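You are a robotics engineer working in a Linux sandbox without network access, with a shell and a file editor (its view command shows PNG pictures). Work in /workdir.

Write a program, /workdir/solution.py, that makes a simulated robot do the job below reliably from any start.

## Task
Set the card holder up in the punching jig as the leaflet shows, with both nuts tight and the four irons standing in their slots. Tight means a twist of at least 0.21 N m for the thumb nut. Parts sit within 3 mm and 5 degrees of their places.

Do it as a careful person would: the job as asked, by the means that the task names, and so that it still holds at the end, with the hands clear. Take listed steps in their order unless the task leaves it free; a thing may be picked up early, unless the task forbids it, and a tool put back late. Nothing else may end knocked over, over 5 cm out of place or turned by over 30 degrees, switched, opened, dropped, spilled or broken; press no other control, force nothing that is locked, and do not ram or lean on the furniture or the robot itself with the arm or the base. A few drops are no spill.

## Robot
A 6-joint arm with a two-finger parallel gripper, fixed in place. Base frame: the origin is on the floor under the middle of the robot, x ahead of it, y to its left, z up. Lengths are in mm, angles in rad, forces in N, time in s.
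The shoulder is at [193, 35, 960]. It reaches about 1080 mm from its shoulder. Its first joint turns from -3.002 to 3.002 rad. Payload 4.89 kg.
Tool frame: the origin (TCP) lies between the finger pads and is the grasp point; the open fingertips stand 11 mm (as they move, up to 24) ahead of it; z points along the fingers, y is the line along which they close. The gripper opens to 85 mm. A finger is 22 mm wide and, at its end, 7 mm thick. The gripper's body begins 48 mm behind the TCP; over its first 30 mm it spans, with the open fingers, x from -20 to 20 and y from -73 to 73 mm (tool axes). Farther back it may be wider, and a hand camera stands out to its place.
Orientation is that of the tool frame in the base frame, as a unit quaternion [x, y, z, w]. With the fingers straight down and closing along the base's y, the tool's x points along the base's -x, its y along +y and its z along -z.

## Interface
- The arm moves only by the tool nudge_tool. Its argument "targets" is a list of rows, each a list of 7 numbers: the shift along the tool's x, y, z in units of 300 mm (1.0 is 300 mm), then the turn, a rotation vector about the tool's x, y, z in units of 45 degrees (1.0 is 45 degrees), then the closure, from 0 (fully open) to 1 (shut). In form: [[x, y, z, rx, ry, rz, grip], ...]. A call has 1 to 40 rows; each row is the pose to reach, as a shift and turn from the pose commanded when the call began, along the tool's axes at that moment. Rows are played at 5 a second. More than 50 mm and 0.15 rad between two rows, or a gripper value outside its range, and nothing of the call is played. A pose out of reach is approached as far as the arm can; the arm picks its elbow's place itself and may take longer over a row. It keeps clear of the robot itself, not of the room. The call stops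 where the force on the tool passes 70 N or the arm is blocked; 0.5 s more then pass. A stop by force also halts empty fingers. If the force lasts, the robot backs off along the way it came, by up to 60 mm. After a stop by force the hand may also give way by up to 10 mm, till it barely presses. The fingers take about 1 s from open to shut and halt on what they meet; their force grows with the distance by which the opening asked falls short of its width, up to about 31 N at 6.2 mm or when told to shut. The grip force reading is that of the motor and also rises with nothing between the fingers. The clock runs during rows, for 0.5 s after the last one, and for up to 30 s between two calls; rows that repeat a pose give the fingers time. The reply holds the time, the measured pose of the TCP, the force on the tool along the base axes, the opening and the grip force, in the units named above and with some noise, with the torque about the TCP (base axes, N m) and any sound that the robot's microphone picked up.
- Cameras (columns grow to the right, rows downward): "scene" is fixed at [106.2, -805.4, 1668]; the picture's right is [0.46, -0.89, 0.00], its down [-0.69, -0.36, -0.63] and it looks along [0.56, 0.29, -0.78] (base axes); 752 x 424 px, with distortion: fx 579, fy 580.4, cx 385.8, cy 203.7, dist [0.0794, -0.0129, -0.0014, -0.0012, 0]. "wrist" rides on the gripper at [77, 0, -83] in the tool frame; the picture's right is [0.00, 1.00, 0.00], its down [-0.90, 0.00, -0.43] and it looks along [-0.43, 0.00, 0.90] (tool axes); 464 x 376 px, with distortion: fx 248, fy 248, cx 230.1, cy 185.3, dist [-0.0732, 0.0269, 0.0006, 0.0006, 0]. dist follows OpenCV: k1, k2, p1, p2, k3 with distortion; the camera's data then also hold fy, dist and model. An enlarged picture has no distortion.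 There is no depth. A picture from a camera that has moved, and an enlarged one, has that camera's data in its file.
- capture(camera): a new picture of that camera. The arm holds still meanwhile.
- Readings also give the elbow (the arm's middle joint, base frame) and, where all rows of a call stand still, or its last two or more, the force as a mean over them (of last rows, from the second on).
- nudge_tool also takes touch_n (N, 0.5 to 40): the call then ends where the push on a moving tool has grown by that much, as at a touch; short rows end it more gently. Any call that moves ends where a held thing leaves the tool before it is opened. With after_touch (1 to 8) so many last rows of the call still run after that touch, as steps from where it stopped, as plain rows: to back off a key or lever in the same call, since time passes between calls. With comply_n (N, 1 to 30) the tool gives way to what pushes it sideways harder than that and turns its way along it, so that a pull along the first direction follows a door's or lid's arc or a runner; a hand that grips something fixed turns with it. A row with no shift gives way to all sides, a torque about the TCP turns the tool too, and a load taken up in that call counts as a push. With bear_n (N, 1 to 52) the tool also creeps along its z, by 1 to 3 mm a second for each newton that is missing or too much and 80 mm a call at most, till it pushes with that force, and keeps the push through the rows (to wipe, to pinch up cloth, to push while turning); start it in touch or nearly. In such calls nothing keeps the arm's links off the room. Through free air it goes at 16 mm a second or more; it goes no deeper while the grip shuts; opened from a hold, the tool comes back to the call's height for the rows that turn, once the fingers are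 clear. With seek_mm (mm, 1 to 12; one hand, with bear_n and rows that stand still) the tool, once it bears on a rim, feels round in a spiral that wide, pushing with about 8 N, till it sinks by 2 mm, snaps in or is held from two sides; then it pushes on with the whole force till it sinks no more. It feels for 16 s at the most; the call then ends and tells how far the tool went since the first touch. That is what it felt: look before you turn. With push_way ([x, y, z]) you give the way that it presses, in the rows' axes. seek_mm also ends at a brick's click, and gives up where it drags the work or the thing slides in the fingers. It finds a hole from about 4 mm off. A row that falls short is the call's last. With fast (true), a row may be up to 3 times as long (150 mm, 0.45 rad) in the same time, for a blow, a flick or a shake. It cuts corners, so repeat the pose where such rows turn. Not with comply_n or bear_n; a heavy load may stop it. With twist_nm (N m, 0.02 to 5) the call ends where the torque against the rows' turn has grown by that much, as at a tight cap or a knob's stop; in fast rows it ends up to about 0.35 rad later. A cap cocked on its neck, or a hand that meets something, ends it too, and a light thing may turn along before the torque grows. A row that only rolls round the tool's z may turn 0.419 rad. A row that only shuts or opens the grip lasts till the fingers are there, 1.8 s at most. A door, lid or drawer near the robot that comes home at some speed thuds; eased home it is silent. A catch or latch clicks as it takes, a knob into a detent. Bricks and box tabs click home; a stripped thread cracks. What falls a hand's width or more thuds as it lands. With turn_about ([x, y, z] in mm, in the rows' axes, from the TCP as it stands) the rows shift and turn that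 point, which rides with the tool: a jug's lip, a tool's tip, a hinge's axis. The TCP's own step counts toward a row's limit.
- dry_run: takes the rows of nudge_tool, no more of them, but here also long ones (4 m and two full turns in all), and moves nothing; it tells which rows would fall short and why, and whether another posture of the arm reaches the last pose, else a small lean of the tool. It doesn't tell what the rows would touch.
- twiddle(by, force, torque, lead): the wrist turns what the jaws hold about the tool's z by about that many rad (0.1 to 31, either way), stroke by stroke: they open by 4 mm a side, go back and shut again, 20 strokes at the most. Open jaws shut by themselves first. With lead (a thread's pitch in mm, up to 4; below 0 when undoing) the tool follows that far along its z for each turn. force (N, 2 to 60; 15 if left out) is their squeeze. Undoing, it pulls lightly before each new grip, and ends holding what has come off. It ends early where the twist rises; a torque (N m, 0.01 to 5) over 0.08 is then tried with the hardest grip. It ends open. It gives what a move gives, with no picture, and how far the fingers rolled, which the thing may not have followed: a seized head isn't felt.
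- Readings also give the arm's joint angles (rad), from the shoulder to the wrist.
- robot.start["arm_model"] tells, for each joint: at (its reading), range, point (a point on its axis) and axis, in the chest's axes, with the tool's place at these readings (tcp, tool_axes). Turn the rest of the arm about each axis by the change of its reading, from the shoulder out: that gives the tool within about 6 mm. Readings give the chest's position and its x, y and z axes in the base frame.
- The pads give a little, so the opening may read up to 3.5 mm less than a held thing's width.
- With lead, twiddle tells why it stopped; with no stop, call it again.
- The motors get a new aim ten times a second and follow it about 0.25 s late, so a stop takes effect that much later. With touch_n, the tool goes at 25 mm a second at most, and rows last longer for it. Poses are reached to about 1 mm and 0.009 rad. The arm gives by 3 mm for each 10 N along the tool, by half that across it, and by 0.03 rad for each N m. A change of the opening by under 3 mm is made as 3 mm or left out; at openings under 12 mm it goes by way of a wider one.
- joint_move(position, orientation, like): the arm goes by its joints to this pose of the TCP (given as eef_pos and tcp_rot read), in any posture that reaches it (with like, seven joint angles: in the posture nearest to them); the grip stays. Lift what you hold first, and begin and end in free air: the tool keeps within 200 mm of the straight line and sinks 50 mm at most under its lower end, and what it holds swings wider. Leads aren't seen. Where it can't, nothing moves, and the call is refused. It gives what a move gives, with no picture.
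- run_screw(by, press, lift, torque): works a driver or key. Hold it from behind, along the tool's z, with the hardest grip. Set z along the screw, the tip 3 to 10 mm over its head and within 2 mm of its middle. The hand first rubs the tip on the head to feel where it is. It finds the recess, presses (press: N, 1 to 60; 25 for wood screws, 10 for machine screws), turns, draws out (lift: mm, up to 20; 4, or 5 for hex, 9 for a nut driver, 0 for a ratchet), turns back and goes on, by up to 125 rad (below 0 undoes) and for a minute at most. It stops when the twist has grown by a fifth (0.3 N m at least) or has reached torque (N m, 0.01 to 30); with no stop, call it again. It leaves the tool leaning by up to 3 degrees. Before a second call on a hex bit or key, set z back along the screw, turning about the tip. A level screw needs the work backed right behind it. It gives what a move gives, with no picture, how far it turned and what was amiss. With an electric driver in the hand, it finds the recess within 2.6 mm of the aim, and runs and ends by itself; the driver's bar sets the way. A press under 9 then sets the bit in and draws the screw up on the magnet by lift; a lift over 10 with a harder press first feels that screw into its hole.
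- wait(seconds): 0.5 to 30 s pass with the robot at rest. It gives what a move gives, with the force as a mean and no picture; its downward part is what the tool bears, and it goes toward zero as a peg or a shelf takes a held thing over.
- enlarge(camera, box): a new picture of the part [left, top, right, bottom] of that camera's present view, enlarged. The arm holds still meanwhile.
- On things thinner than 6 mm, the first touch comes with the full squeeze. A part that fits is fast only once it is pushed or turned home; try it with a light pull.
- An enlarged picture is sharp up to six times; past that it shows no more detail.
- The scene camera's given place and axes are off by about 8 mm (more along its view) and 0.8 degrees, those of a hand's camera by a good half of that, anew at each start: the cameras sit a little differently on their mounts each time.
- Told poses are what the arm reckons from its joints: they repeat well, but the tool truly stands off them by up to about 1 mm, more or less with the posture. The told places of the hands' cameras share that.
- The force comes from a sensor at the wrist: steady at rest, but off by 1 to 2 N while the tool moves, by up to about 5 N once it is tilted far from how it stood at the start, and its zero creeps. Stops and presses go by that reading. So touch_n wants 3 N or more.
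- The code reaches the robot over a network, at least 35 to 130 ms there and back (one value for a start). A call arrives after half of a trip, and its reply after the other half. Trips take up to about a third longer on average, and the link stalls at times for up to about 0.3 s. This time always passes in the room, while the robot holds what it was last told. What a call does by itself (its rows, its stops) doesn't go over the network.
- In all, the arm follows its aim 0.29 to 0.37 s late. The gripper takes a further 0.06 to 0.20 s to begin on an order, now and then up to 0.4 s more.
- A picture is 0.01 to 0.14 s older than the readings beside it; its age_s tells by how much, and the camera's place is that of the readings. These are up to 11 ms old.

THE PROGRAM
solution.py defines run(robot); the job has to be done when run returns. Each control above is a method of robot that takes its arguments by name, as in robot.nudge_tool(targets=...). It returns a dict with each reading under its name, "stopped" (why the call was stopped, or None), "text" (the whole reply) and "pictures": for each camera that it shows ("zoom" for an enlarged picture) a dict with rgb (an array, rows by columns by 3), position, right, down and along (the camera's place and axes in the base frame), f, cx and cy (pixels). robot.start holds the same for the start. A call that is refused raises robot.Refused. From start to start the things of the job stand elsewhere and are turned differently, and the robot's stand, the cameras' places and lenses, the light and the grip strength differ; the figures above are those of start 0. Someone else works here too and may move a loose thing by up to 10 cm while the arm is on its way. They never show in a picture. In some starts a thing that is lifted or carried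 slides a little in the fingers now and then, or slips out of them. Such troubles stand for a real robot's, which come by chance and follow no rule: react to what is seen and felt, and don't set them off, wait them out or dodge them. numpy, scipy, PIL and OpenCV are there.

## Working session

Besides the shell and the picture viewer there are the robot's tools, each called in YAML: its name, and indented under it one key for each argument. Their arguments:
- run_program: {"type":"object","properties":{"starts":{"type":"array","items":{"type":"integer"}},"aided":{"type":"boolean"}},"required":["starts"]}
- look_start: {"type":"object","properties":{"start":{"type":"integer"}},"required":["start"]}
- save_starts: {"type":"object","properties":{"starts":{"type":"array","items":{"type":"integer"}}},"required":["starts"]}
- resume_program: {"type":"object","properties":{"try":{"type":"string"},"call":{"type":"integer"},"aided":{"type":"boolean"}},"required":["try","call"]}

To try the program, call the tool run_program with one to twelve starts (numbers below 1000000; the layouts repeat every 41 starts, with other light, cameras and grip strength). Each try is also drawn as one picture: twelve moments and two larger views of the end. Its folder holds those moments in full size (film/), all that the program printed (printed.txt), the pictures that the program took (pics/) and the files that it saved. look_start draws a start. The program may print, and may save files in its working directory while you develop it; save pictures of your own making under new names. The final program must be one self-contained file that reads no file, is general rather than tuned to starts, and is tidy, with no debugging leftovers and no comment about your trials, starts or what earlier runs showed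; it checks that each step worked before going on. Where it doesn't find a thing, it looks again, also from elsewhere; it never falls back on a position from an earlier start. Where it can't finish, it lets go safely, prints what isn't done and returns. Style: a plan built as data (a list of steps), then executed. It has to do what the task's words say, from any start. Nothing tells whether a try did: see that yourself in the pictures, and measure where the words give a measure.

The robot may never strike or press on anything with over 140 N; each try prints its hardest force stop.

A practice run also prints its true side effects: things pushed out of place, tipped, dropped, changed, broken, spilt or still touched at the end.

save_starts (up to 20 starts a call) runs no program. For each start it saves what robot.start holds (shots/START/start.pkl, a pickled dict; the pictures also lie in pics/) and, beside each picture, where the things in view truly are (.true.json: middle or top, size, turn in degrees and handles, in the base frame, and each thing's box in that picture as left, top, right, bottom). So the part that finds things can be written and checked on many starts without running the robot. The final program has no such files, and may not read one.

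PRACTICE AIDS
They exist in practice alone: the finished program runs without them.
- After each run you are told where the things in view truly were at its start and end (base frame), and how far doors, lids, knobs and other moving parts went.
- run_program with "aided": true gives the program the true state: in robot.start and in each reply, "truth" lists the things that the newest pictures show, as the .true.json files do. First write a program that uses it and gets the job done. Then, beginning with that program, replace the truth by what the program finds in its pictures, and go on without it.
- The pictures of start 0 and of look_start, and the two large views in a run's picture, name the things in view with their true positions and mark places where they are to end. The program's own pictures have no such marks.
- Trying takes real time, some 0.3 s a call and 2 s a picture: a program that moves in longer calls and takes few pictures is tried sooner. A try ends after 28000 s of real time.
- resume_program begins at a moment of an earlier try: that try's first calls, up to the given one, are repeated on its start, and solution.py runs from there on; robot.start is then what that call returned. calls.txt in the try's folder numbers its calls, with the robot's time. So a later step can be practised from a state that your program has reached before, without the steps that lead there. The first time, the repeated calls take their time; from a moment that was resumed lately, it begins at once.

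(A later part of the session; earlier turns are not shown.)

```bash
cd /workdir && cat src/g_*.py
```

```text
# ---------------------------------------------------------------- the work

TRIES = 12
# Attempts to seat a part: the push, and how far the aim is shifted ahead of the camera and aside.
PROBES = ((5, 0, 0), (7, 0, 0), (7, 1.3, 0), (7, -1.3, 0), (7, 0, 1.1), (7, 0, -1.1), (9, 2.7, 0), (9, -2.7, 0), (9, 4.1, 0), (9, -4.1, 0))


class Worker(Bench):
    """The steps of the plan."""

    # -------- choosing grasps

    def unease(self, tool, gap, tops, sweep=(0,)):
        """Small for an upright pose with room round the hand and with the wrist near its middle."""
        if not self.arm.reaches(raised(tool, 70)) or abs(tool[2, 1]) > 0.45:
            return 100.0
        worst = 0.0
        for each in (tool @ level(0, 0, 0, turn) for turn in sweep):
            points = self.hand(each, gap)
            upper = points[(points - each[:3, 3]) @ each[:3, 2] < -40]
            room = min(clearance(points, tops, 5), upper[:, 2].min() - self.table - 8)
            worst = max(worst, 0.5 * max(0, 16 - room) + 0.2 * self.arm.wrist_turn(each) ** 2)
        return worst + 3 * lean_of(tool) ** 2

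    def seats(self, step):
        seat = self.places[JIG] @ (self.plate_shift if step.kind.is_iron() else np.eye(4)) @ step.seat
        return [seat @ level(0, 0, 0, turn) for turn in np.arange(0, 6, step.kind.period or math.pi)]

    def spare_seats(self, part):
        """Where the pad lay there is room to put a part down: an iron flat, a nut nearer to upright or else as it lies."""
        kind, lie = part.kind, tilt_of(part.pose)
        spot = self.places[LEATHER_TRAY] @ level(*PAD.homes[0][:2], TRAY_FLOOR - LEATHER_TRAY.height)
        falls = kind.falls if kind.is_iron() else [(1.75 if lie > 2.2 else 0, 0)] + [(lie, 0)] * fallen(part.pose)
        return [spot @ level(0, 0, 0, yaw) @ kind.resting(tilt, roll + more)
                for yaw in np.arange(0, 6, math.pi if kind.period else math.pi / 4)
                for tilt, roll in falls for more in ((0, math.pi) if tilt else (0,))]

    def landing(self, kind, seats, hold, but=None):
        """The easiest and most upright of these seats for a part that is held so, after its unease."""
        def unease(tool):
            sweep = (-1.2, 0, 1.2) if kind is NUT and lean_of(tool) < 0.1 else (0,)
            return self.unease(tool, kind.grip.release, self.obstacles(but, on_jig=lean_of(tool) > STEEP), sweep)

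        return min(((unease(seat @ np.linalg.inv(hold)) + 5 * tilt_of(seat), seat) for seat in seats), key=BY_SCORE)

    def best_grasp(self, part, seats):
        """The easiest pose of the tool for taking the part to one of these seats, after its unease."""
        kind, grip = part.kind, part.kind.grip
        tops, close_by = self.obstacles(but=part), self.surroundings(part)
        turns = np.arange(0, 6.2, math.pi if kind.period else math.pi / 6 if part.on_side() else math.pi / 12)
        shifts = (0, -8, 8, -16, 16) if part.astray and kind.tray is LEATHER_TRAY else (0,)
        if fallen(part.pose):
            rounds, shifts = [np.arange(-1.05, 0.7, 0.15)], (0, -9, 9, 18, 30) if kind.is_iron() else (0,)
        else:
            rounds = [(-0.45, 0.45)] if part.astray and kind.height < 3 else [(lean,) for lean in (0, 0.12, 0.24, 0.36, 0.48)]
        best, landings = (math.inf, None), {}
        for leans in rounds:
            for lean, turn, shift in product(leans, turns, shifts):
                tool = part.grasp(turn, lean, shift)
                hold, opening = part.hold(tool), part.opening(tool)
                unease = (self.unease(tool, opening, tops) + 12 * abs(lean) * (not fallen(part.pose)) + 0.1 * abs(shift)
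                          + 0.2 * (opening - grip.opening) + 0.1 * abs(wrap(heading(tool) - heading(self.arm.aim))))
                if part.astray and unease < best[0]:
                    unease += 4 * max(0, 3 - clearance(carry(tool, fingertip_points(opening, grip.width)), close_by, 2))
                    unease += 2 * max(0, 3 - clearance(self.hand(tool, opening), tops, 5))
                    unease += sum(8 if tool[:3, 2] @ each[:3, 2] > 0.98 else 5
                                  for each in part.blocked if apart(tool, each) < 9 and abs(tool[:3, 1] @ each[:3, 1]) > 0.9)
                if unease < best[0]:
                    key = tuple(hold.round(1).flat)
                    landings[key] = landings.get(key) or self.landing(kind, seats, hold, but=part)
                    best = min(best, (unease + landings[key][0], tool), key=BY_SCORE)
            if best[0] < 5:
                break
        return best

    # -------- taking

    def approach(self, part, tool):
        """Hover over the part and see it. Returns the tool's pose for the grasp, or None if the part is no longer there."""
        arm, kind, was = self.arm, part.kind, part.pose
        arm.opening = part.opening(tool)
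        if fallen(was):
            self.travel(raised(tool, 35))
            return tool
        hover, over_irons = raised(tool, kind.grip.depth + 32), self.table + 160
        if kind.tray is IRON_TRAY and hover[2, 3] < over_irons - 20 and not part.astray:
            self.travel(at_height(hover, over_irons))
            if self.tray_has_moved(kind.tray):
                return None
        self.travel(hover)
        if arm.aim[2, 3] > hover[2, 3] + 1 and clearance(self.hand(hover, arm.opening), self.obstacles(but=part), 5) > 8:
            self.move(hover, stride=8, touch_n=5)
        view = self.look(carry(was, kind.outline.points), 8)
        pose, share = locate([view], kind.outline, was, kind.slop(), 14, 0.2 if kind.period else 0)
        if share > kind.sure - 0.1 * part.astray:
            part.pose = upright(pose, kind.neck) if kind.sway else pose
            return part.pose @ seen_from(was, tool) if apart(pose, was) < 8 else None
        if part.astray or not self.tray_has_moved(kind.tray):
            part.lost_near = was
        return None

    def descend(self, tool, within, spare=0.0):
        """Bring the open fingers down to this pose, or onto what lies at most so far above it."""
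        arm = self.arm
        way = UP - tool[:3, 1] * tool[2, 1]
        over = level(*(way * (arm.aim[2, 3] - tool[2, 3]) / way[2])) @ tool
        self.move(over, stride=10)
        arm.settle(over, (0, 0, 20), within)
        met = arm.move(level(*(way * (spare + 3))) @ tool, stride=4, touch_n=6) if spare else None
        met = met or arm.move(tool, stride=1.5 if spare else 4, touch_n=3 if spare else 6)
        if met and arm.pose[2, 3] > tool[2, 3] + spare:
            raise Trouble("the fingers met something on their way down")

    def grips(self, part):
        arm, width = self.arm, part.kind.grip.width
        widest = width + (ASKEW if part.kind is NUT and part.on_side() else 2.2)
        return arm.lost_at is None and max(width - 4.2, 0.85 * width, arm.opening + 1) < arm.gap < widest

    def pick(self, part, tool):
        arm, kind, grip = self.arm, part.kind, part.kind.grip
        part.lost_near, part.blocked = part.pose, (*part.blocked, tool)
        self.descend(tool, 0.6, max(2.5, grip.depth - kind.height + 3) if part.astray else 0)
        arm.lost_at, part.blocked = None, ()
        arm.fingers(max(0.0, grip.width - grip.squeeze))
        if not self.grips(part):
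            raise Trouble(f"the fingers missed the {kind.name}")
        self.loose.remove(part)
        self.held, self.hold, part.lost_near = part, part.hold(arm.pose), None
        self.move(raised(arm.aim, 32), stride=10)

    def fetch(self, part, step):
        """Take the part. One that has fallen over goes by way of the leather tray if it cannot go straight to its seat."""
        for _ in range(8):
            if part.lost_near is not None:
                self.hunt(part, self.places[JIG] @ step.seat)
                if self.sits(part.pose, step):
                    return
            seats, spare = self.seats(step), self.spare_seats(part)
            unease, tool = self.best_grasp(part, seats)
            relay = fallen(part.pose) and (part.kind is NUT or unease > 5.5 and apart(part.pose, spare[0]) > 120)
            if relay:
                unease, tool = self.best_grasp(part, spare)
            tool = self.approach(part, tool)
            if tool is not None:
                self.pick(part, tool)
                if not relay:
                    return
                self.put_down(spare)
        raise Trouble(f"the {part.kind.name} does not stay in sight")

    # -------- placing

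    def see_held(self):
        """Measure how the part sits in the fingers: as it was taken, or else slid down in them.
        Of one that was taken up lying, the camera can tell little more than the grasp does."""
        arm, kind, guess = self.arm, self.held.kind, self.arm.pose @ self.hold
        shape, steep = kind.shape_in_hand(self.hold), lean_of(self.hold) > STEEP
        views = [self.look(carry(guess, shape.points), 8)]
        about = level(*carry(arm.pose, (0, 0, tip_reach(arm.gap) - kind.grip.depth / 2)), heading(arm.pose))
        tip, turn = 0.004 if kind is WASHER else 0.03, 0.03 if kind.period and not kind.front else 0
        if steep:
            pose, share = refine(views, shape, guess, (0.3, 1, 1, 0.01, 0.006, 0), 2.5, about)
        else:
            pose, share = locate(views, shape, guess, (2, 1, 0.15, tip / 3, tip, turn), 10, 0, about)
            slides = [refine(views, shape, raised(guess, -drop), (0.1, 1, 4, tip / 3, 2 * tip, turn), 4, about)
                      for drop in np.arange(0, kind.purchase(), 4)]
            slid, slid_share = max(slides, key=lambda fit: fit[1] - 0.004 * (guess - fit[0])[2, 3])
            ahead, drop = abs((pose - guess)[:3, 3] @ about[:3, 0]), (guess - slid)[2, 3]
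            if drop > -1 and slid_share > share + (max(-0.25, -0.07 * ahead) if ahead > 1.4 else 0.2 if drop < 4 else 0.05):
                pose, share = slid, slid_share
        if not self.grips(self.held) or (share < kind.sure - 0.15 and not steep):
            raise Trouble(f"the {kind.name} is not in the fingers as it should be")
        if share > SEEN - 0.05:
            self.hold = seen_from(arm.pose, pose)

    def lead_in(self, step):
        """How far over its seat a part first meets its guides."""
        return step.kind.guide + step.kind.height - step.seat[2, 3]

    def bring(self, step):
        """Hold the part just over its guides. Returns the tool's pose that puts it on its seat."""
        arm, lead = self.arm, self.lead_in(step)

        def goal():
            seat, pose = self.landing(self.held.kind, self.seats(step), self.hold)[1], arm.pose @ self.hold
            return seat @ seen_from(upright(pose, step.kind.height) if tilt_of(pose) < 0.02 else pose, arm.pose)

        self.travel_to_jig(lambda: raised(goal(), lead + 10))
        if arm.aim[2, 3] > goal()[2, 3] + lead + 25:
            self.see_held()
            self.move(at_height(goal(), arm.aim[2, 3]), stride=10)
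            self.move(raised(goal(), lead + 12), stride=5, touch_n=5)
            self.glance_at_jig()
        self.see_held()
        return goal()

    def insert(self, step, goal, push):
        """Lower the part onto its guides and down them. Returns how far over its seat it came to rest."""
        arm = self.arm
        mouth = raised(goal, self.lead_in(step) + 4)
        self.move(at_height(goal, max(arm.aim[2, 3], mouth[2, 3])), stride=10)
        if not arm.move(mouth, stride=2.5, touch_n=4):
            arm.settle(mouth, carry(self.hold, (0, 0, -step.kind.height)), 0.22)
            arm.move(raised(goal, -2.5), stride=1.5, touch_n=push)
        if not self.grips(self.held):
            raise Trouble(f"the {step.kind.name} has left the fingers")
        return arm.pose[2, 3] - goal[2, 3]

    def seat(self, step):
        """Put the held part on its seat. Where it catches, try again a little to one side."""
        for push, ahead, aside in PROBES:
            goal = self.bring(step)
            short = self.insert(step, moved_by(goal, ahead, aside), push)
            if short < step.kind.slack:
                return
            self.move(raised(self.arm.aim, max(0, self.lead_in(step) - short) + 8), stride=5)
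        raise Trouble(f"the {step.kind.name} does not go onto its seat")

    def lean_iron(self, step):
        """An iron cannot balance on its tip. Set against the wall of its slot that is nearer to its place, it stays nearly upright."""
        across = (self.arm.pose @ self.hold)[:2, 1]
        slot_off = (self.places[JIG] @ (self.plate_shift @ step.seat - step.seat))[:2, 3]
        self.move(level(*math.copysign(2.7, -slot_off @ across) * across, 0) @ self.arm.aim, stride=0.9)

    def release(self):
        """Open the fingers. Until it is seen again, the part counts as lost."""
        arm, part = self.arm, self.held
        if arm.lost_at is None:
            part.pose = arm.pose @ self.hold
        part.lost_near = part.pose if arm.lost_at is None else arm.lost_at
        self.held = None
        self.loose.insert(0, part)
        arm.fingers(max(part.kind.grip.release, min(FULL_GAP, arm.gap + 4)))
        self.move(raised(arm.aim, part.kind.grip.depth + 32), stride=15)

    def put_down(self, seats):
        """Set the held part on the easiest of these seats. Where it meets a holder's rim, try again a little to one side."""
        arm = self.arm
        seated = self.landing(self.held.kind, seats, self.hold)[1] @ np.linalg.inv(self.hold)
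        for goal in (moved_by(seated, ahead, aside) for _, ahead, aside in PROBES[1:]):
            self.travel(raised(goal, 12))
            if not arm.move(raised(goal, 8), stride=4, touch_n=4):
                arm.move(raised(goal, -4), stride=1.5, touch_n=3)
            if arm.lost_at is not None or arm.pose[2, 3] < goal[2, 3] + HOLDER_DEPTH - 2:
                break
        self.release()

    def sits(self, pose, step):
        off, (shift, twist) = seen_from(self.places[JIG] @ step.seat, pose), step.kind.play
        return (np.linalg.norm(off[:2, 3]) < shift and abs(off[2, 3]) < 2.5 and tilt_of(off) < 0.15
                and (not step.kind.period or abs(wrap(yaw_of(off), step.kind.period)) < twist))

    def confirm(self, step):
        """See that the part sits in its place. Returns its pose."""
        kind = step.kind
        if lean_of(self.arm.aim) > STEEP:
            self.travel(self.vantage((self.places[JIG] @ step.seat)[:3, 3], JIG.height + step.seat[2, 3] + 60))
        for _ in range(2):
            seat = self.places[JIG] @ step.seat
            view = self.look(carry(seat, kind.outline.points), 8)
            pose, share = locate([view], kind.outline, seat, kind.slop(), 10, 0)
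            if share - tinge(view, kind, pose) > kind.sure - 0.1 and self.sits(pose, step):
                return pose
            self.glance_at_jig()
        raise Trouble(f"the {kind.name} does not sit in its place")

    def lay(self, step):
        part = self.held or next(part for part in self.loose if part.kind is step.kind)
        if not self.held:
            self.fetch(part, step)
        if self.held:
            self.seat(step)
            if step.kind.is_iron():
                self.lean_iron(step)
            self.release()
            part.pose = self.confirm(step)
        if step.kind is PLATE:
            off = seen_from(self.places[JIG] @ step.seat, part.pose)
            self.plate_shift = level(*off[:2, 3], 0, yaw_of(off))
        self.loose.remove(part)
        self.seated[step] = part

    def hover(self, step, height):
        """Hold the open fingers so far over their grasp of a part in the jig. Returns the part's seat, turned to suit the hand."""
        self.arm.opening, grasp = step.kind.grip.opening, grasp_of(step.kind)

        def seat():
            return self.landing(step.kind, self.seats(step), np.linalg.inv(grasp))[1]

        self.travel_to_jig(lambda: raised(seat() @ grasp, height))
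        return seat()

    def check(self, step):
        """See that an iron has stayed upright in its slot. One that has not is stood anew."""
        for stood in [each for each in self.seated if each.seat is step.seat]:
            self.hover(step, step.kind.grip.depth + 32)
            with suppress(Trouble):
                return self.confirm(step)
            part = self.seated.pop(stood)
            part.lost_near = part.pose
            self.loose.insert(0, part)
        return self.lay(step)

    def smooth(self, step):
        """Feel both ends of a flat part. An end that hangs on a stud is stroked off it."""
        self.places[JIG] = self.follow(JIG)[0]
        seat = self.places[JIG] @ step.seat
        for side in (-1, 1):
            if self.feel(carry(seat, (28 * side, -3, 0)), seat[:3, :3] @ (-3 * side, 0, -2.5)) > FLAT:
                raise Trouble(f"the {step.kind.name} does not lie flat")

    def gauge(self, step):
        """See from two sides how the clamped plate has come to lie on the jig."""
        self.places[JIG] = jig = self.follow(JIG)[0]
        views = []
        for aside in (-60, 60):
            self.travel(self.vantage(jig[:3, 3], 190, 0, aside))
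            views.append(self.look(carry(jig, JIG.outline.points), 8))
        jig, jig_share = refine(views, JIG.outline, jig, SLIDING, 3)
        plate, plate_share = refine(views, PLATE.outline, jig @ step.seat, SLIDING, 3)
        if min(jig_share, plate_share) > SEEN and apart(plate, jig) < 2.5:
            self.places[JIG], self.plate_shift = jig, seen_from(jig, plate) @ np.linalg.inv(step.seat)

    # -------- the nuts

    def see_nut(self, step):
        """Hover over a nut on its stud. Returns the tool's pose for turning it, and how far it stands over its seat."""
        seat = self.hover(step, NUT_RUN + 26)
        views = [self.look(carry(seat, NUT.outline.points), 12)]
        fits = [refine(views, NUT.outline, raised(seat, rise), (0.3, 0.3, 4, 0, 0, 0), 3) for rise in (0, NUT_RUN / 2, NUT_RUN)]
        pose, share = max(fits, key=lambda fit: fit[1])
        if share < SEEN:
            raise Trouble("the nut is not on its stud")
        return at_height(seat, pose[2, 3]) @ grasp_of(NUT), (pose - seat)[2, 3]

    def run_down(self, step):
        """Spin the nut down until it is about to bear. One that bears before the other is on may rock the plate."""
        why = None
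        for _ in range(8):
            tool, rise = self.see_nut(step)
            if rise < 2 * THREAD_PITCH or (why and "twist" in why and rise < NUT_RUN / 2):
                return
            self.descend(tool, 0.35)
            why = self.arm.twiddle(by=2 * math.pi * min(2.5, rise / THREAD_PITCH - 0.6), force=15, torque=TIGHT, lead=THREAD_PITCH)
        raise Trouble("the nut does not go down")

    def wind(self, step, sweep, pace, torque):
        """Turn the nut by strokes of the wrist until it answers with this torque. Returns how far over its seat it stood last."""
        arm = self.arm
        for _ in range(16):
            tool, rise = self.see_nut(step)
            wrist = arm.wrist_turn(tool)
            turns = np.clip(wrist + np.arange(-sweep / 2, sweep / 2, pace), -WRIST_RANGE, WRIST_RANGE) - wrist
            self.descend(tool @ level(0, 0, 0, turns[0]), 0.35)
            slack = arm.twist
            arm.fingers(0)
            why = arm.play([arm.aim @ level(0, 0, THREAD_PITCH * turn / (2 * math.pi), turn) for turn in turns - turns[0]], twist_nm=torque)
            firm = (why and "torque" in why) or abs(arm.twist - slack) > min(torque, TIGHT_ENOUGH)
            arm.fingers(NUT.grip.opening)
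            self.move(raised(arm.aim, 30), stride=15)
            if firm:
                return rise
        raise Trouble("the nut does not come to a stop")

    def screw_home(self, step):
        self.wind(step, 2.4, 0.1, SNUG)

    def tighten(self, step):
        """The pads hold best just past a flat of the knurl, so a stroke is longer than from one flat to the next."""
        if self.wind(step, 0.7, 0.02, TIGHT) > NUT_RUN / 2:
            raise Trouble("the nut has stopped too high")

    # -------- the plan

    def put_away(self):
        """Put down what the hand holds: an iron held from above in its holder, anything else in the leather tray."""
        part = self.held
        if part.kind.is_iron() and lean_of(self.hold) < STEEP:
            return self.put_down([part.home, part.home @ level(0, 0, 0, math.pi)])
        self.put_down(self.spare_seats(part if lean_of(self.hold) > STEEP else replace(part, pose=part.home)))

    def recover(self, afresh):
        """Get the hand free after a step went wrong; to start afresh, put down what it holds."""
        arm = self.arm
        if self.held and not self.grips(self.held):
            arm.lost_at = arm.pose if arm.lost_at is None else arm.lost_at
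            return self.release()
        if not self.held and arm.opening < arm.gap + 1:
            arm.fingers(min(FULL_GAP, arm.gap + 8))
        arm.move(raised(arm.aim, 40), stride=10)
        if self.held and afresh:
            self.put_away()

    def perform(self, step):
        """Do a step, trying again where it goes wrong. Returns whether it is done."""
        action = {"survey": lambda _: self.survey(), "lay": self.lay, "start": self.lay, "stand": self.lay,
                  "smooth": self.smooth, "run down": self.run_down, "screw home": self.screw_home,
                  "tighten": self.tighten, "retighten": self.tighten, "gauge": self.gauge, "check": self.check}[step.action]
        for count in range(TRIES):
            try:
                action(step)
                return True
            except self.setbacks as trouble:
                print(f"{step}: {trouble}")
                with suppress(*self.setbacks):
                    self.recover(afresh=count % 2)
        return False

    def withdraw(self):
        arm = self.arm
        with suppress(*self.setbacks):
            if self.held:
                self.put_away()
        with suppress(self.robot.Refused):
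            arm.move(at_height(arm.aim, max(arm.aim[2, 3], min(self.table + 250, arm.ceiling(arm.aim)))), stride=20)


def run(robot):
    worker = Worker(robot)
    for index, step in enumerate(PLAN):
        if not worker.perform(step):
            print("Not done: " + "; ".join(map(str, PLAN[index:])))
            break
    worker.withdraw()
```

```bash
cd /workdir && cat src/b_*.py && sed -n 225,290p src/e_*.py && cat dev/hook.py dev/x_wind.py dev/x_wind2.py; ls runs | tail -30
```

```text
# ---------------------------------------------------------------- the arm

FINGERS_DOWN = frame((0, 0, 0), np.diag([-1.0, 1.0, -1.0]))
FULL_GAP = 85.0
CAMERA_PLACE = (77, 0, -83)     # in the tool's frame
FELL_SHORT = "it fell short"
WRIST_RANGE = 2.95
WRIST_BACK, WRIST_LINK, STRETCH = 242.0, 100.0, 810.0


def tip_reach(gap):
    """How far the fingertips stand ahead of the TCP at this opening."""
    return float(np.interp(gap, (0, 15, 30, 50, 60, 70.4, 78, 85), (24, 24.2, 23.7, 21.2, 19.1, 16.2, 13.6, 10.9)))


def tool_at(place, yaw, lean=0.0):
    """Fingers down, or leaning the way of yaw; the hand camera stands behind the TCP and looks that way."""
    return stepped(level(*place, yaw), (0, 0, 0, 0, -lean, 0)) @ FINGERS_DOWN


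def heading(tool):
    return math.atan2(-tool[0, 1], tool[1, 1])


def lean_of(tool):
    return math.pi - tilt_of(tool)


def raised(pose, height):
    return level(0, 0, height) @ pose


def moved_by(tool, ahead, aside):
    return level(*turned(heading(tool) * UP) @ (ahead, aside, 0)) @ tool


def at_height(pose, z):
    return raised(pose, z - pose[2, 3])


class Arm:
    """Moves to poses in the base frame. Rows count from the commanded pose, which is not
    told, so a small Kalman filter keeps track of it from the measured ones."""

    SCATTER = np.diag([0.35 ** 2] * 2 + [0.6 ** 2] + [0.003 ** 2] * 3)

    def __init__(self, robot):
        self.robot = robot
        model = robot.start["arm_model"]
        self.axis = np.array(model["point"][0][:2]) + robot.start["chest position"][:2]
        self.shoulder_z = robot.start["chest position"][2]
        self.side = abs(np.dot(np.subtract(model["tcp"], model["point"][0]), model["axis"][1]))
        self.opening = robot.start["finger_gap"]
        self.lost_at = None
        self.read(robot.start)
        self.resync()

    def read(self, reply):
        self.reply = reply
        self.pose = frame(reply["eef_pos"], Rotation.from_quat(reply["tcp_rot"]).as_matrix())
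        self.gap = reply["finger_gap"]
        self.twist = reply["moment"][2]
        self.joints = reply["joint angles"]
        return reply

    def resync(self):
        self.aim, self.doubt = self.pose.copy(), 4 * self.SCATTER

    def polar(self, place):
        x, y = np.asarray(place)[:2] - self.axis
        return math.hypot(x, y), math.atan2(y, x)

    def shoulder_turn(self, place):
        radius, bearing = self.polar(place)
        return bearing - math.asin(min(1.0, self.side / radius))

    def wrist(self, tool):
        """The middles of the wrist's outer and inner joint, and the inner one's axis."""
        outer = carry(tool, (0, 0, -WRIST_BACK))
        turn = self.shoulder_turn(outer)
        across = np.array([-math.sin(turn), math.cos(turn), 0])
        return outer, outer - WRIST_LINK * unit(np.cross(tool[:3, 2], across)), across

    def wrist_turn(self, tool):
        return math.atan2(*self.wrist(tool)[2] @ tool[:3, :2])

    def ceiling(self, tool):
        """The greatest height at which the arm reaches this place with the tool turned so."""
        _, inner, across = self.wrist(at_height(tool, 0))
        out = (inner[:2] - self.axis) @ (across[1], -across[0])
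        return self.shoulder_z - inner[2] + math.sqrt(STRETCH ** 2 - out ** 2) if 150 < out < STRETCH else 0.0

    def reaches(self, tool):
        return tool[2, 3] < self.ceiling(tool) and abs(self.wrist_turn(tool)) < WRIST_RANGE

    def path(self, goal, stride):
        """Poses from the present aim to the goal: round the robot, and with the wrist in its range."""
        start = self.aim
        (r0, b0), (r1, b1) = self.polar(start[:3, 3]), self.polar(goal[:3, 3])
        b1 = b0 + wrap(b1 - b0)
        wrist_now = self.joints[6] + wrap(self.wrist_turn(start) - self.joints[6])
        swing = wrap(self.shoulder_turn(goal[:3, 3]) - self.shoulder_turn(start[:3, 3])) - self.wrist_turn(goal) + wrist_now
        swing += wrap(heading(goal) - heading(start) - swing)
        rest = turn_of((turned((0, 0, swing)) @ start[:3, :3]).T @ goal[:3, :3])
        length = math.hypot(r1 - r0, max(r0, r1) * (b1 - b0), goal[2, 3] - start[2, 3])
        count = max(1, math.ceil(length / stride), math.ceil((abs(swing) + np.linalg.norm(rest)) / 0.14))
        shares = np.arange(1, count + 1) / count
        if count > 1 and stride > 15:
            shares = np.r_[0.4 / count, shares[:-1], 1 - 0.3 / count, 1]
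        poses = []
        for s in shares:
            radius, bearing = r0 + s * (r1 - r0), b0 + s * (b1 - b0)
            place = (*(self.axis + radius * np.array([math.cos(bearing), math.sin(bearing)])),
                     start[2, 3] + s * (goal[2, 3] - start[2, 3]))
            poses.append(frame(place, turned((0, 0, s * swing)) @ start[:3, :3] @ turned(s * rest)))
        return poses

    def play(self, poses, **options):
        """One call of rows. Returns why it stopped, or None."""
        start, closure = self.aim, min(1.0, max(0.0, 1 - self.opening / FULL_GAP))
        rows = [[*map(float, step[:3, 3] / 300), *map(float, turn_of(step[:3, :3]) / (math.pi / 4)), closure]
                for step in (seen_from(start, pose) for pose in poses)]
        why = self.read(self.robot.nudge_tool(targets=rows, **options))["stopped"]
        way = poses[-1][:3, 3] - start[:3, 3]
        if why and "left the tool" in why:
            self.lost_at = self.pose
        if why and "row's line" in why and 0 < np.linalg.norm(way) and np.allclose(start[:3, :3], poses[-1][:3, :3], atol=0.01):
            way = way / np.linalg.norm(way)
            self.aim = frame(start[:3, 3] + way * (way @ (self.pose - start)[:3, 3]), start[:3, :3])
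            self.doubt[:3, :3] += np.outer(way, way)
        elif why or set(options) - {"touch_n"}:
            self.resync()
        elif np.linalg.norm((self.pose - poses[-1])[:3, 3]) > 5:
            self.resync()
            why = FELL_SHORT
        else:
            self.aim = poses[-1]
            if not options and any(apart(pose, start) > 1.5 or np.abs((pose - start)[2, :2]).sum() > 0.01 for pose in poses):
                self.track(way)
        return why

    def track(self, way):
        lever = np.eye(6)
        lever[:3, 3:] = np.cross(np.eye(3), way).T
        doubt = lever @ self.doubt @ lever.T + 0.01 * self.SCATTER
        gain = doubt @ np.linalg.inv(doubt + self.SCATTER)
        step = gain @ np.r_[(self.pose - self.aim)[:3, 3], turn_of(self.pose[:3, :3] @ self.aim[:3, :3].T)]
        self.aim = frame(self.aim[:3, 3] + step[:3], turned(step[3:]) @ self.aim[:3, :3])
        self.doubt = (np.eye(6) - gain) @ doubt

    def move(self, *goals, stride=40.0, **options):
        """Go through the goals in turn. Returns why the arm stopped short, or None."""
        for goal in goals:
            poses = self.path(goal, stride)
            size = 40 if np.allclose(goal[:3, :3], self.aim[:3, :3], atol=0.5) and len(poses) < 39 else 20
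            for first in range(0, len(poses), size):
                part = poses[first:first + size]
                why = self.play(part + part[-1:], **options)
                if why:
                    return why
        return None

    def settle(self, goal, point, within):
        """The arm comes to rest up to a millimetre off its aim, and elsewhere after each little nod.
        Nod until this point of the tool stands over its place at the goal."""
        for count in range(12):
            if np.linalg.norm((carry(goal, point) - carry(self.pose, point))[:2]) < within + 0.02 * count:
                return
            nod = stepped(goal, (0, 0, 0, 0.02 * math.cos(2.4 * count), 0.02 * math.sin(2.4 * count), 0))
            self.play([nod, nod, goal, goal])

    def fingers(self, opening):
        self.opening = opening
        return self.play([self.aim] * 3)

    def twiddle(self, **options):
        why = self.read(self.robot.twiddle(**options))["stopped"]
        self.opening = self.gap
        self.resync()
        return why
    pose: np.ndarray                # where it was last seen or let go
    astray: bool = False            # it lies elsewhere than at home
    lost_near: np.ndarray = None    # where it went missing, as long as it has to be looked for
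    hunts: int = 0                  # how often it has been looked for since
    blocked: tuple = ()             # poses of the tool that the fingers could not get down to

    def on_side(self):
        return fallen(self.pose) and tilt_of(self.pose) < 2.6

    def opening(self, tool):
        """Of the fingers on the way in. What lies on its side is wider any other way than square across."""
        return self.kind.grip.opening + ASKEW * (self.on_side() and abs(tool[:3, 1] @ self.pose[:3, 2]) > 0.2)

    def grasp(self, turn, lean, shift):
        """The tool's pose for taking it."""
        kind, tilt, foot = self.kind, tilt_of(self.pose), -self.pose[:3, 2]
        if not fallen(self.pose):
            return self.pose @ grasp_of(kind, turn, lean, shift)
        askew = self.on_side() and abs(math.sin(turn)) > 0.2
        neck = carry(self.pose, (0, 0, -kind.height / 2 if askew else -kind.neck - shift))
        girth = kind.grip.width / 2 * math.sin(tilt) + kind.neck * max(0.0, -math.cos(tilt))
        return level(*neck, math.atan2(foot[1], foot[0]) + turn) @ pinch(kind.grip.width, lean, min(girth - 1.3, 8), girth)

    def hold(self, tool):
        """Its pose in the frame of the tool that takes it, turned so that its -x side faces the hand camera if that makes no odds."""
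        x, y, _ = -carry(seen_from(self.pose, tool), CAMERA_PLACE)
        turn, period = math.atan2(y, x), math.pi if self.on_side() else self.kind.period
        return seen_from(tool, self.pose @ level(0, 0, 0, turn - wrap(turn, period) if period else turn))


@dataclass(frozen=True, eq=False)
class Step:
    action: str
    kind: Kind = None
    seat: np.ndarray = None     # in the jig's frame
    where: str = ""

    def __str__(self):
        return " ".join(filter(None, (self.action, "the", self.where, self.kind.name if self.kind else "bench")))


def on_stud(side, z):
    return level(side * STUD[0], STUD[1], z, math.pi / 2)


SIDES = (("left", -1), ("right", 1))
PLATE_SEAT = level(0, 0, SLEEVE_TOP)
SLOTS = [*((NARROW, level(side * 45.5, 19, 117, math.pi / 2), where) for where, side in SIDES),
         *((WIDE, level(side * 16, -28, 119), where) for where, side in SIDES)]
PLAN = [
    Step("survey"),
    *(Step(action, PAD, level(0, 0, 10)) for action in ("lay", "smooth")),
    Step("lay", BACK, level(0, 0, 12)),
    *(Step(action, POCKET, level(0, -14.4, 14)) for action in ("lay", "smooth")),
    Step("lay", PLATE, PLATE_SEAT),
    *(Step("lay", WASHER, on_stud(side, 23.5), where) for where, side in SIDES),
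    *(Step(action, NUT, on_stud(side, NUT_TOP + rise), where)
      for where, side in SIDES for action, rise in (("start", NUT_RUN), ("run down", 1))),
    *(Step(action, NUT, on_stud(side, NUT_TOP), where) for action in ("screw home", "tighten", "retighten") for where, side in SIDES),
    Step("gauge", PLATE, PLATE_SEAT),
    *(Step(action, *slot) for action in ("stand", "check") for slot in SLOTS),
]


# ================= dev hook
import pickle, time, sys
_LOG=open('log.txt','w',buffering=1)
_TR=open('truth.pkl','wb')
def show(p): return '[%.1f %.1f %.1f y%.1f t%.1f]'%(*p[:3,3],math.degrees(yaw_of(p)),math.degrees(tilt_of(p)))
class Proxy:
    def __init__(s,r): s.r=r; s.start=r.start; s.Refused=r.Refused; s.n=0; s.truth={}; s.t=0; s.pic=0
    def __getattr__(s,name):
        def call(**k):
            fake=False
            if name=='nudge_tool' and ARMED[0] and W[0].held and np.abs(k['targets'][-1][:3]).max()>.003:
                rows=k['targets']; ARMED[0]-=len(rows)
                if ARMED[0]<=0:
                    i=max(0,ARMED[0]+len(rows)-1); ARMED[0]=0; fake=True; rows=(rows+rows[-1:]*5)[:min(40,i+5)]
                    k['targets']=[r[:6]+[r[6] if j<i else max(0,1-(W[0].arm.gap+14)/85)] for j,r in enumerate(rows)]
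            rep=getattr(s.r,name)(**k); s.n+=1
            if fake: rep['stopped']='INJECTED: the held thing left the tool'
            pass; s.t=rep.get('time',s.t)
            why=rep.get('stopped')
            if why and "row's line" not in why: log('   STOP',name,why[:70],rep.get('eef_pos'))
            if 'twist_nm' in k or (name=='twiddle' and why): log('   MOMENT',rep['moment'],rep['finger_gap'],rep['finger_force'])
            snd=[l for l in rep['text'].split('\n') if 'sound' in l.lower() or 'heard' in l.lower() or 'microphone' in l.lower()]
            if snd: log('   SOUND',snd[0][:120])
            if rep.get('truth'):
                s.last=rep['truth']
                if name=='enlarge': pickle.dump((s.n,rep['truth']),_TR); _TR.flush()
                for t in rep['truth']:
                    same=s.truth.setdefault(t['name'],[]); c=np.array(t['centre'])
                    if not any(np.linalg.norm(c-o)<2.5 for o in same):
                        if len(same)>=(2 if any(w in t['name'] for w in('washer','nut','stitching')) else 1) and name in('enlarge','capture') and not(W[0] and W[0].held and W[0].held.kind.name==t['name']): log('   TRUTH',t['name'],t['centre'],t['yaw'],t.get('tilt'))
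                        same.append(c)
            return rep
        return call
P=[None]; W=[None]; ARMED=[0]; DROPS={}
def log(*a): print('%3d %4.0fs'%(P[0].n,P[0].t),*a,file=_LOG)
def true_near(name,pose,h):
    c=carry(pose,(0,0,-h/2)); L=[t for t in getattr(P[0],'last',[]) if t['name']==name]
    if not L: return ''
    t=min(L,key=lambda t:np.linalg.norm(c-t['centre']))
    return 'T%s y%.0f t%s'%(np.round(np.r_[t['centre'][:2]-c[:2],t['centre'][2]-c[2] if fallen(pose) else t['foot_top_z'][0]-c[2]+h/2],1),wrap(t['yaw']-math.degrees(yaw_of(pose)),180),t.get('tilt'))
PRE=[None]; NF=[6]
def wrapm(cls,name,after):
    f=getattr(cls,name)
    def g(s,*a,**k):
        pre=None if getattr(s,'hold',None) is None else s.hold.copy()
        PRE[0]=pre if name=='see_held' else PRE[0]
        r=f(s,*a,**k); after(s,a,r,pre); return r
    setattr(cls,name,g)
_refine=refine; _locate=locate; LAST=[0,None]; FITS=[]
def locate(*a):
    r=_locate(*a); LAST[:]=r[1],r[0]; return r
def refine(*a):
    r=_refine(*a); FITS.append((a[2],)+r); del FITS[:-14]; return r
def BEST(): return max(FITS[-NF[0]:],key=lambda f:f[2])
def slid(s): return 'steady %.2f'%LAST[0]+' drop %.1f'%(s.hold[2,3]-PRE[0][2,3])+' ahead %.1f'%(s.hold[0,3]-PRE[0][0,3])+' best %.2f'%max([f[2] for f in FITS if np.allclose(f[1],s.arm.pose@s.hold)] or [-1])
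_settle=Arm.settle
def settle(s,g,pt,w):
    n=P[0].n; _settle(s,g,pt,w)
    if w<.3 and P[0].n-n>8: log('  settle',P[0].n-n,np.round((carry(s.pose,pt)-carry(g,pt))[:2],2))
Arm.settle=settle
wrapm(Bench,'find_fixtures',lambda s,a,r,p:log('fixtures',*[show(x) for x in s.places.values()]))
wrapm(Bench,'survey',lambda s,a,r,p:log('survey',np.round(s.mount*[1,1,1,1e3,1e3,1e3],1),*[f.name[:4]+show(x) for f,x in s.places.items()],true_near(JIG.name,s.places[JIG],14)))
wrapm(Bench,'glance',lambda s,a,r,p:log(' glance',a[0].name,'%.2f'%LAST[0],show(seen_from(s.places[a[0]],LAST[1]))) if r is None or LAST[0]<.35 or apart(r,s.places[a[0]])>(.9 if a[0] is JIG else 3) else None)
wrapm(Worker,'best_grasp',lambda s,a,r,p:log(' grasp unease %.1f lean %.2f wrist %.1f'%(r[0],lean_of(r[1]),s.arm.wrist_turn(r[1]))) if r[0]>4 or lean_of(r[1])>.05 else None)
wrapm(Worker,'approach',lambda s,a,r,p:log(' found' if r is not None else ' NOT FOUND',show(a[0].pose),'%.2f'%LAST[0],true_near(a[0].kind.name,a[0].pose,a[0].kind.height)))
wrapm(Worker,'see_held',lambda s,a,r,p:log(' held','' if np.allclose(s.arm.pose@s.hold,LAST[1]) else 'SLID',slid(s),'gap',s.arm.gap,true_near(s.held.kind.name,s.arm.pose@s.hold,s.held.kind.height)))
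wrapm(Worker,'insert',lambda s,a,r,p:log(' insert short %.1f'%r,np.round((s.arm.pose-a[1])[:2,3],1),s.arm.reply['wrist_force']))
wrapm(Worker,'confirm',lambda s,a,r,p:log(' placed',show(seen_from(s.places[JIG]@a[0].seat,LAST[1])),'%.2f'%LAST[0],true_near(a[0].kind.name,s.places[JIG]@a[0].seat,a[0].kind.height)))
wrapm(Worker,'see_nut',lambda s,a,r,p:log(' nut rise %.1f'%r[1],*['%.2f'%f[2] for f in FITS[-3:]]))
wrapm(Worker,'put_down',lambda s,a,r,p:log(' put down',show(s.loose[0].pose)))
wrapm(Bench,'study',lambda s,a,r,p:NF.__setitem__(0,6 if fallen(a[1]) else 11) or log(' study',show(a[1]),'->','OK' if r[0]>0 else 'no',show(r[1]),'margin %.2f'%r[0],true_near(a[0].name,r[1],a[0].height)))
_gauge=Worker.gauge
def gauge(s,step):
    was=s.plate_shift; j=s.places[JIG]; _gauge(s,step); log(' gauge',show(was),'->',show(s.plate_shift),'jig',show(seen_from(j,s.places[JIG])),'%.2f %.2f'%(FITS[-2][2],FITS[-1][2]),true_near(JIG.name,s.places[JIG],14),true_near(PLATE.name,s.places[JIG]@s.plate_shift@PLATE_SEAT,26.1))
Worker.gauge=gauge
wrapm(Bench,'feel',lambda s,a,r,p:log(' feel %.1f'%r))
wrapm(Worker,'lean_iron',lambda s,a,r,p:log(' lean',s.arm.reply['wrist_force'],np.round((s.arm.pose-s.arm.aim)[:3,3],1)))
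wrapm(Bench,'leads',lambda s,a,r,p:log(' leads',*['%.0f,%.0f,t%.0f'%(*carry(x,(0,0,-a[0].height/2))[:2],math.degrees(tilt_of(x))) for x in r]))
_perform=Worker.perform
def perform(s,step):
    KI={k:i for i,k in enumerate(KINDS)}
    st=dict(mount=s.mount,table=s.table,places={f.name:p for f,p in s.places.items()},leaflet=s.leaflet,loose=[(KI[p.kind],p.home,p.pose,p.astray,p.lost_near) for p in s.loose],seated=[PLAN.index(x) for x in s.seated],step=PLAN.index(step),call=P[0].n,model=P[0].start['arm_model'],lens={**P[0].start['pictures']['wrist'],'rgb':None},lens_tool=s.lens_tool,opening=s.arm.opening,shift=s.plate_shift)
    pickle.dump(st,open('state%d.pkl'%PLAN.index(step),'wb'))
    log('STEP',PLAN.index(step),step,'(real %.0fs)'%(time.time()-T0)); return _perform(s,step)
Worker.perform=perform
_print=print
def print(*a,**k):
    if 'file' not in k: log('PRINT',str(a[0])[:150])
    _print(*([str(a[0])[:150]] if 'file' not in k else a),**k)
_run=run; _init=Bench.__init__; T0=time.time()
RESUME=None
def init(s,robot):
    W[0]=s
    if RESUME:
        st=pickle.loads(RESUME); robot.start['arm_model']=st['model']; robot.start['pictures']={'wrist':{**st['lens'],'rgb':np.zeros((376,464,3),np.uint8)}}
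    _init(s,robot)
    if RESUME:
        s.mount,s.table,s.leaflet,s.lens_tool=st['mount'],st['table'],st['leaflet'],st['lens_tool']; s.arm.opening=st['opening']; s.plate_shift=st.get('shift',np.eye(4) if st['step']>4 else None)
        s.places={f:st['places'][f.name] for f in (JIG,LEATHER_TRAY,IRON_TRAY)}; s.loose=[Part(KINDS[i],*p) for i,*p in st['loose']]; s.seated={PLAN[i]:Part(PLAN[i].kind,np.eye(4),s.places[JIG]@PLAN[i].seat) for i in st['seated']}
        P[0].n=st['call']; FIRST[0]=st['step']
Bench.__init__=init
FIRST=[0]; SEED=0; ONLY=None
_perform2=Worker.perform
def perform2(s,step):
    i=PLAN.index(step)
    if i<FIRST[0] or (i and ONLY is not None and i not in ONLY): return True
    ARMED[0]=DROPS.get(i,0)
    if isinstance(ARMED[0],tuple): ARMED[0]=int(np.random.default_rng([i,SEED,int(abs(s.lens_tool[0,3]*10)),int(abs(P[0].start['pictures']['wrist']['f']*100))]).integers(*ARMED[0])); log('DROP at row',ARMED[0])
    ok=_perform2(s,step)
    if not ok and DROPS and i>5:
        log('PRINT FAILED STEP'); s.withdraw(); s.loose=[p for p in s.loose if p.lost_near is None]; return True
    return ok
Worker.perform=perform2
def run(robot):
    P[0]=Proxy(robot); _run(P[0]); log('END real %.0fs'%(time.time()-T0))
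SLIDES={}; CUR=[0]; _pick=Worker.pick
def pick(s,part,tool):
    d=SLIDES.pop(CUR[0],0)
    if isinstance(d,tuple): d=float(np.random.default_rng([CUR[0],SEED,int(abs(s.lens_tool[0,3]*10)),int(abs(P[0].start['pictures']['wrist']['f']*100))]).uniform(*d))
    _pick(s,part,raised(tool,d))
    if d: s.hold=level(0,0,-d)@s.hold; log('SLIDE injected %.1f'%d)
Worker.pick=pick
_perform3=Worker.perform
def perform3(s,step): CUR[0]=PLAN.index(step); return _perform3(s,step)
Worker.perform=perform3

_play=Arm.play
def play(s,poses,**o):
    a=s.pose; f=s.reply['wrist_force']; m=s.reply['moment']; r=_play(s,poses,**o)
    if 'twist_nm' in o: log('   WIND turned %.2f'%turn_of(seen_from(a,s.pose)[:3,:3])[2],'F0',f,'M0',m,'F1',s.reply['wrist_force'],'moved',np.round((s.pose-a)[:3,3],1),r and r[:30])
    return r
Arm.play=play
_see_nut=Worker.see_nut
def see_nut(s,step):
    r=_see_nut(s,step); seat=s.places[JIG]@step.seat
    free,share=refine([LV[0]],NUT.outline,raised(seat,r[1]),(2,2,0.3,0,0,0),3)
    log('   NUT jig',show(s.places[JIG]),true_near(JIG.name,s.places[JIG],14),'nut',true_near(NUT.name,raised(seat,r[1]),31),'free',np.round((free-seat)[:3,3],1),'%.2f'%share,'plate',true_near(PLATE.name,s.places[JIG]@s.plate_shift@PLATE_SEAT,26.1))
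    return r
Worker.see_nut=see_nut
LV=[None]; _look=Bench.look
def look(s,*a,**k): LV[0]=_look(s,*a,**k); return LV[0]
Bench.look=look

_play=Arm.play
def play(s,poses,**o):
    a=s.pose; f=s.reply['wrist_force']; m=s.reply['moment']; r=_play(s,poses,**o)
    if 'twist_nm' in o: log('   WIND turned %.2f'%turn_of(seen_from(a,s.pose)[:3,:3])[2],'F0',f,'M0',m,'F1',s.reply['wrist_force'],'moved',np.round((s.pose-a)[:3,3],1),r and r[:30])
    return r
Arm.play=play
_see_nut=Worker.see_nut
def see_nut(s,step):
    r=_see_nut(s,step); seat=s.places[JIG]@step.seat
    free,share=refine([LV[0]],NUT.outline,raised(seat,r[1]),(2,2,0.3,0,0,0),3)
    log('   NUT jig',show(s.places[JIG]),true_near(JIG.name,s.places[JIG],14),'nut',true_near(NUT.name,raised(seat,r[1]),31),'free',np.round((free-seat)[:3,3],1),'%.2f'%share,'plate',true_near(PLATE.name,s.places[JIG]@s.plate_shift@PLATE_SEAT,26.1))
    return r
Worker.see_nut=see_nut
LV=[None]; _look=Bench.look
def look(s,*a,**k): LV[0]=_look(s,*a,**k); return LV[0]
Bench.look=look
def probe(s,step):
    arm=s.arm
    for k in range(4):
        tool,rise=s.see_nut(step)
        s.descend(tool@level(0,0,0,-0.35),0.35)
        m0=np.array(arm.reply['moment']); f0=np.array(arm.reply['wrist_force']); arm.fingers(0); base=arm.aim
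        log('  closed',np.round(arm.pose[:3,:3].T@(arm.reply['wrist_force']-f0),1),np.round(arm.reply['moment']-m0,2),arm.gap)
        if k==0:
            why=arm.play([base@level(0,0,THREAD_PITCH*t/6.283,t) for t in np.arange(0,.7,.02)],twist_nm=0.3)
            log('  end',np.round(arm.pose[:3,:3].T@(arm.reply['wrist_force']-f0),1),np.round(arm.reply['moment']-m0,2),arm.gap)
        else:
            for a in np.arange(0,.7,.06):
                _play(arm,[base@level(0,0,THREAD_PITCH*t/6.283,t) for t in a+np.array([.02,.04,.06])])
                log('  seg %.2f'%(a+.06),np.round(arm.pose[:3,:3].T@(arm.reply['wrist_force']-f0),1),np.round(arm.reply['moment']-m0,2),arm.gap,[t['yaw'] for t in getattr(P[0],'last',[]) if 'nut' in t['name']])
        arm.fingers(40); s.move(raised(arm.aim,30),stride=15)
    s.see_nut(step)
Worker.tighten=probe
057_start291
058_start313
059_start316
060_start330
060_start334
060_start339
060_start343
060_start351
060_start356
061_start411
061_start414
061_start417
061_start420
061_start423
061_start426
061_start429
061_start432
061_start435
061_start438
062_start452
062_start453
062_start457
062_start460
062_start464
062_start466
062_start471
062_start477
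063_start411
063_start423
064_start411
```

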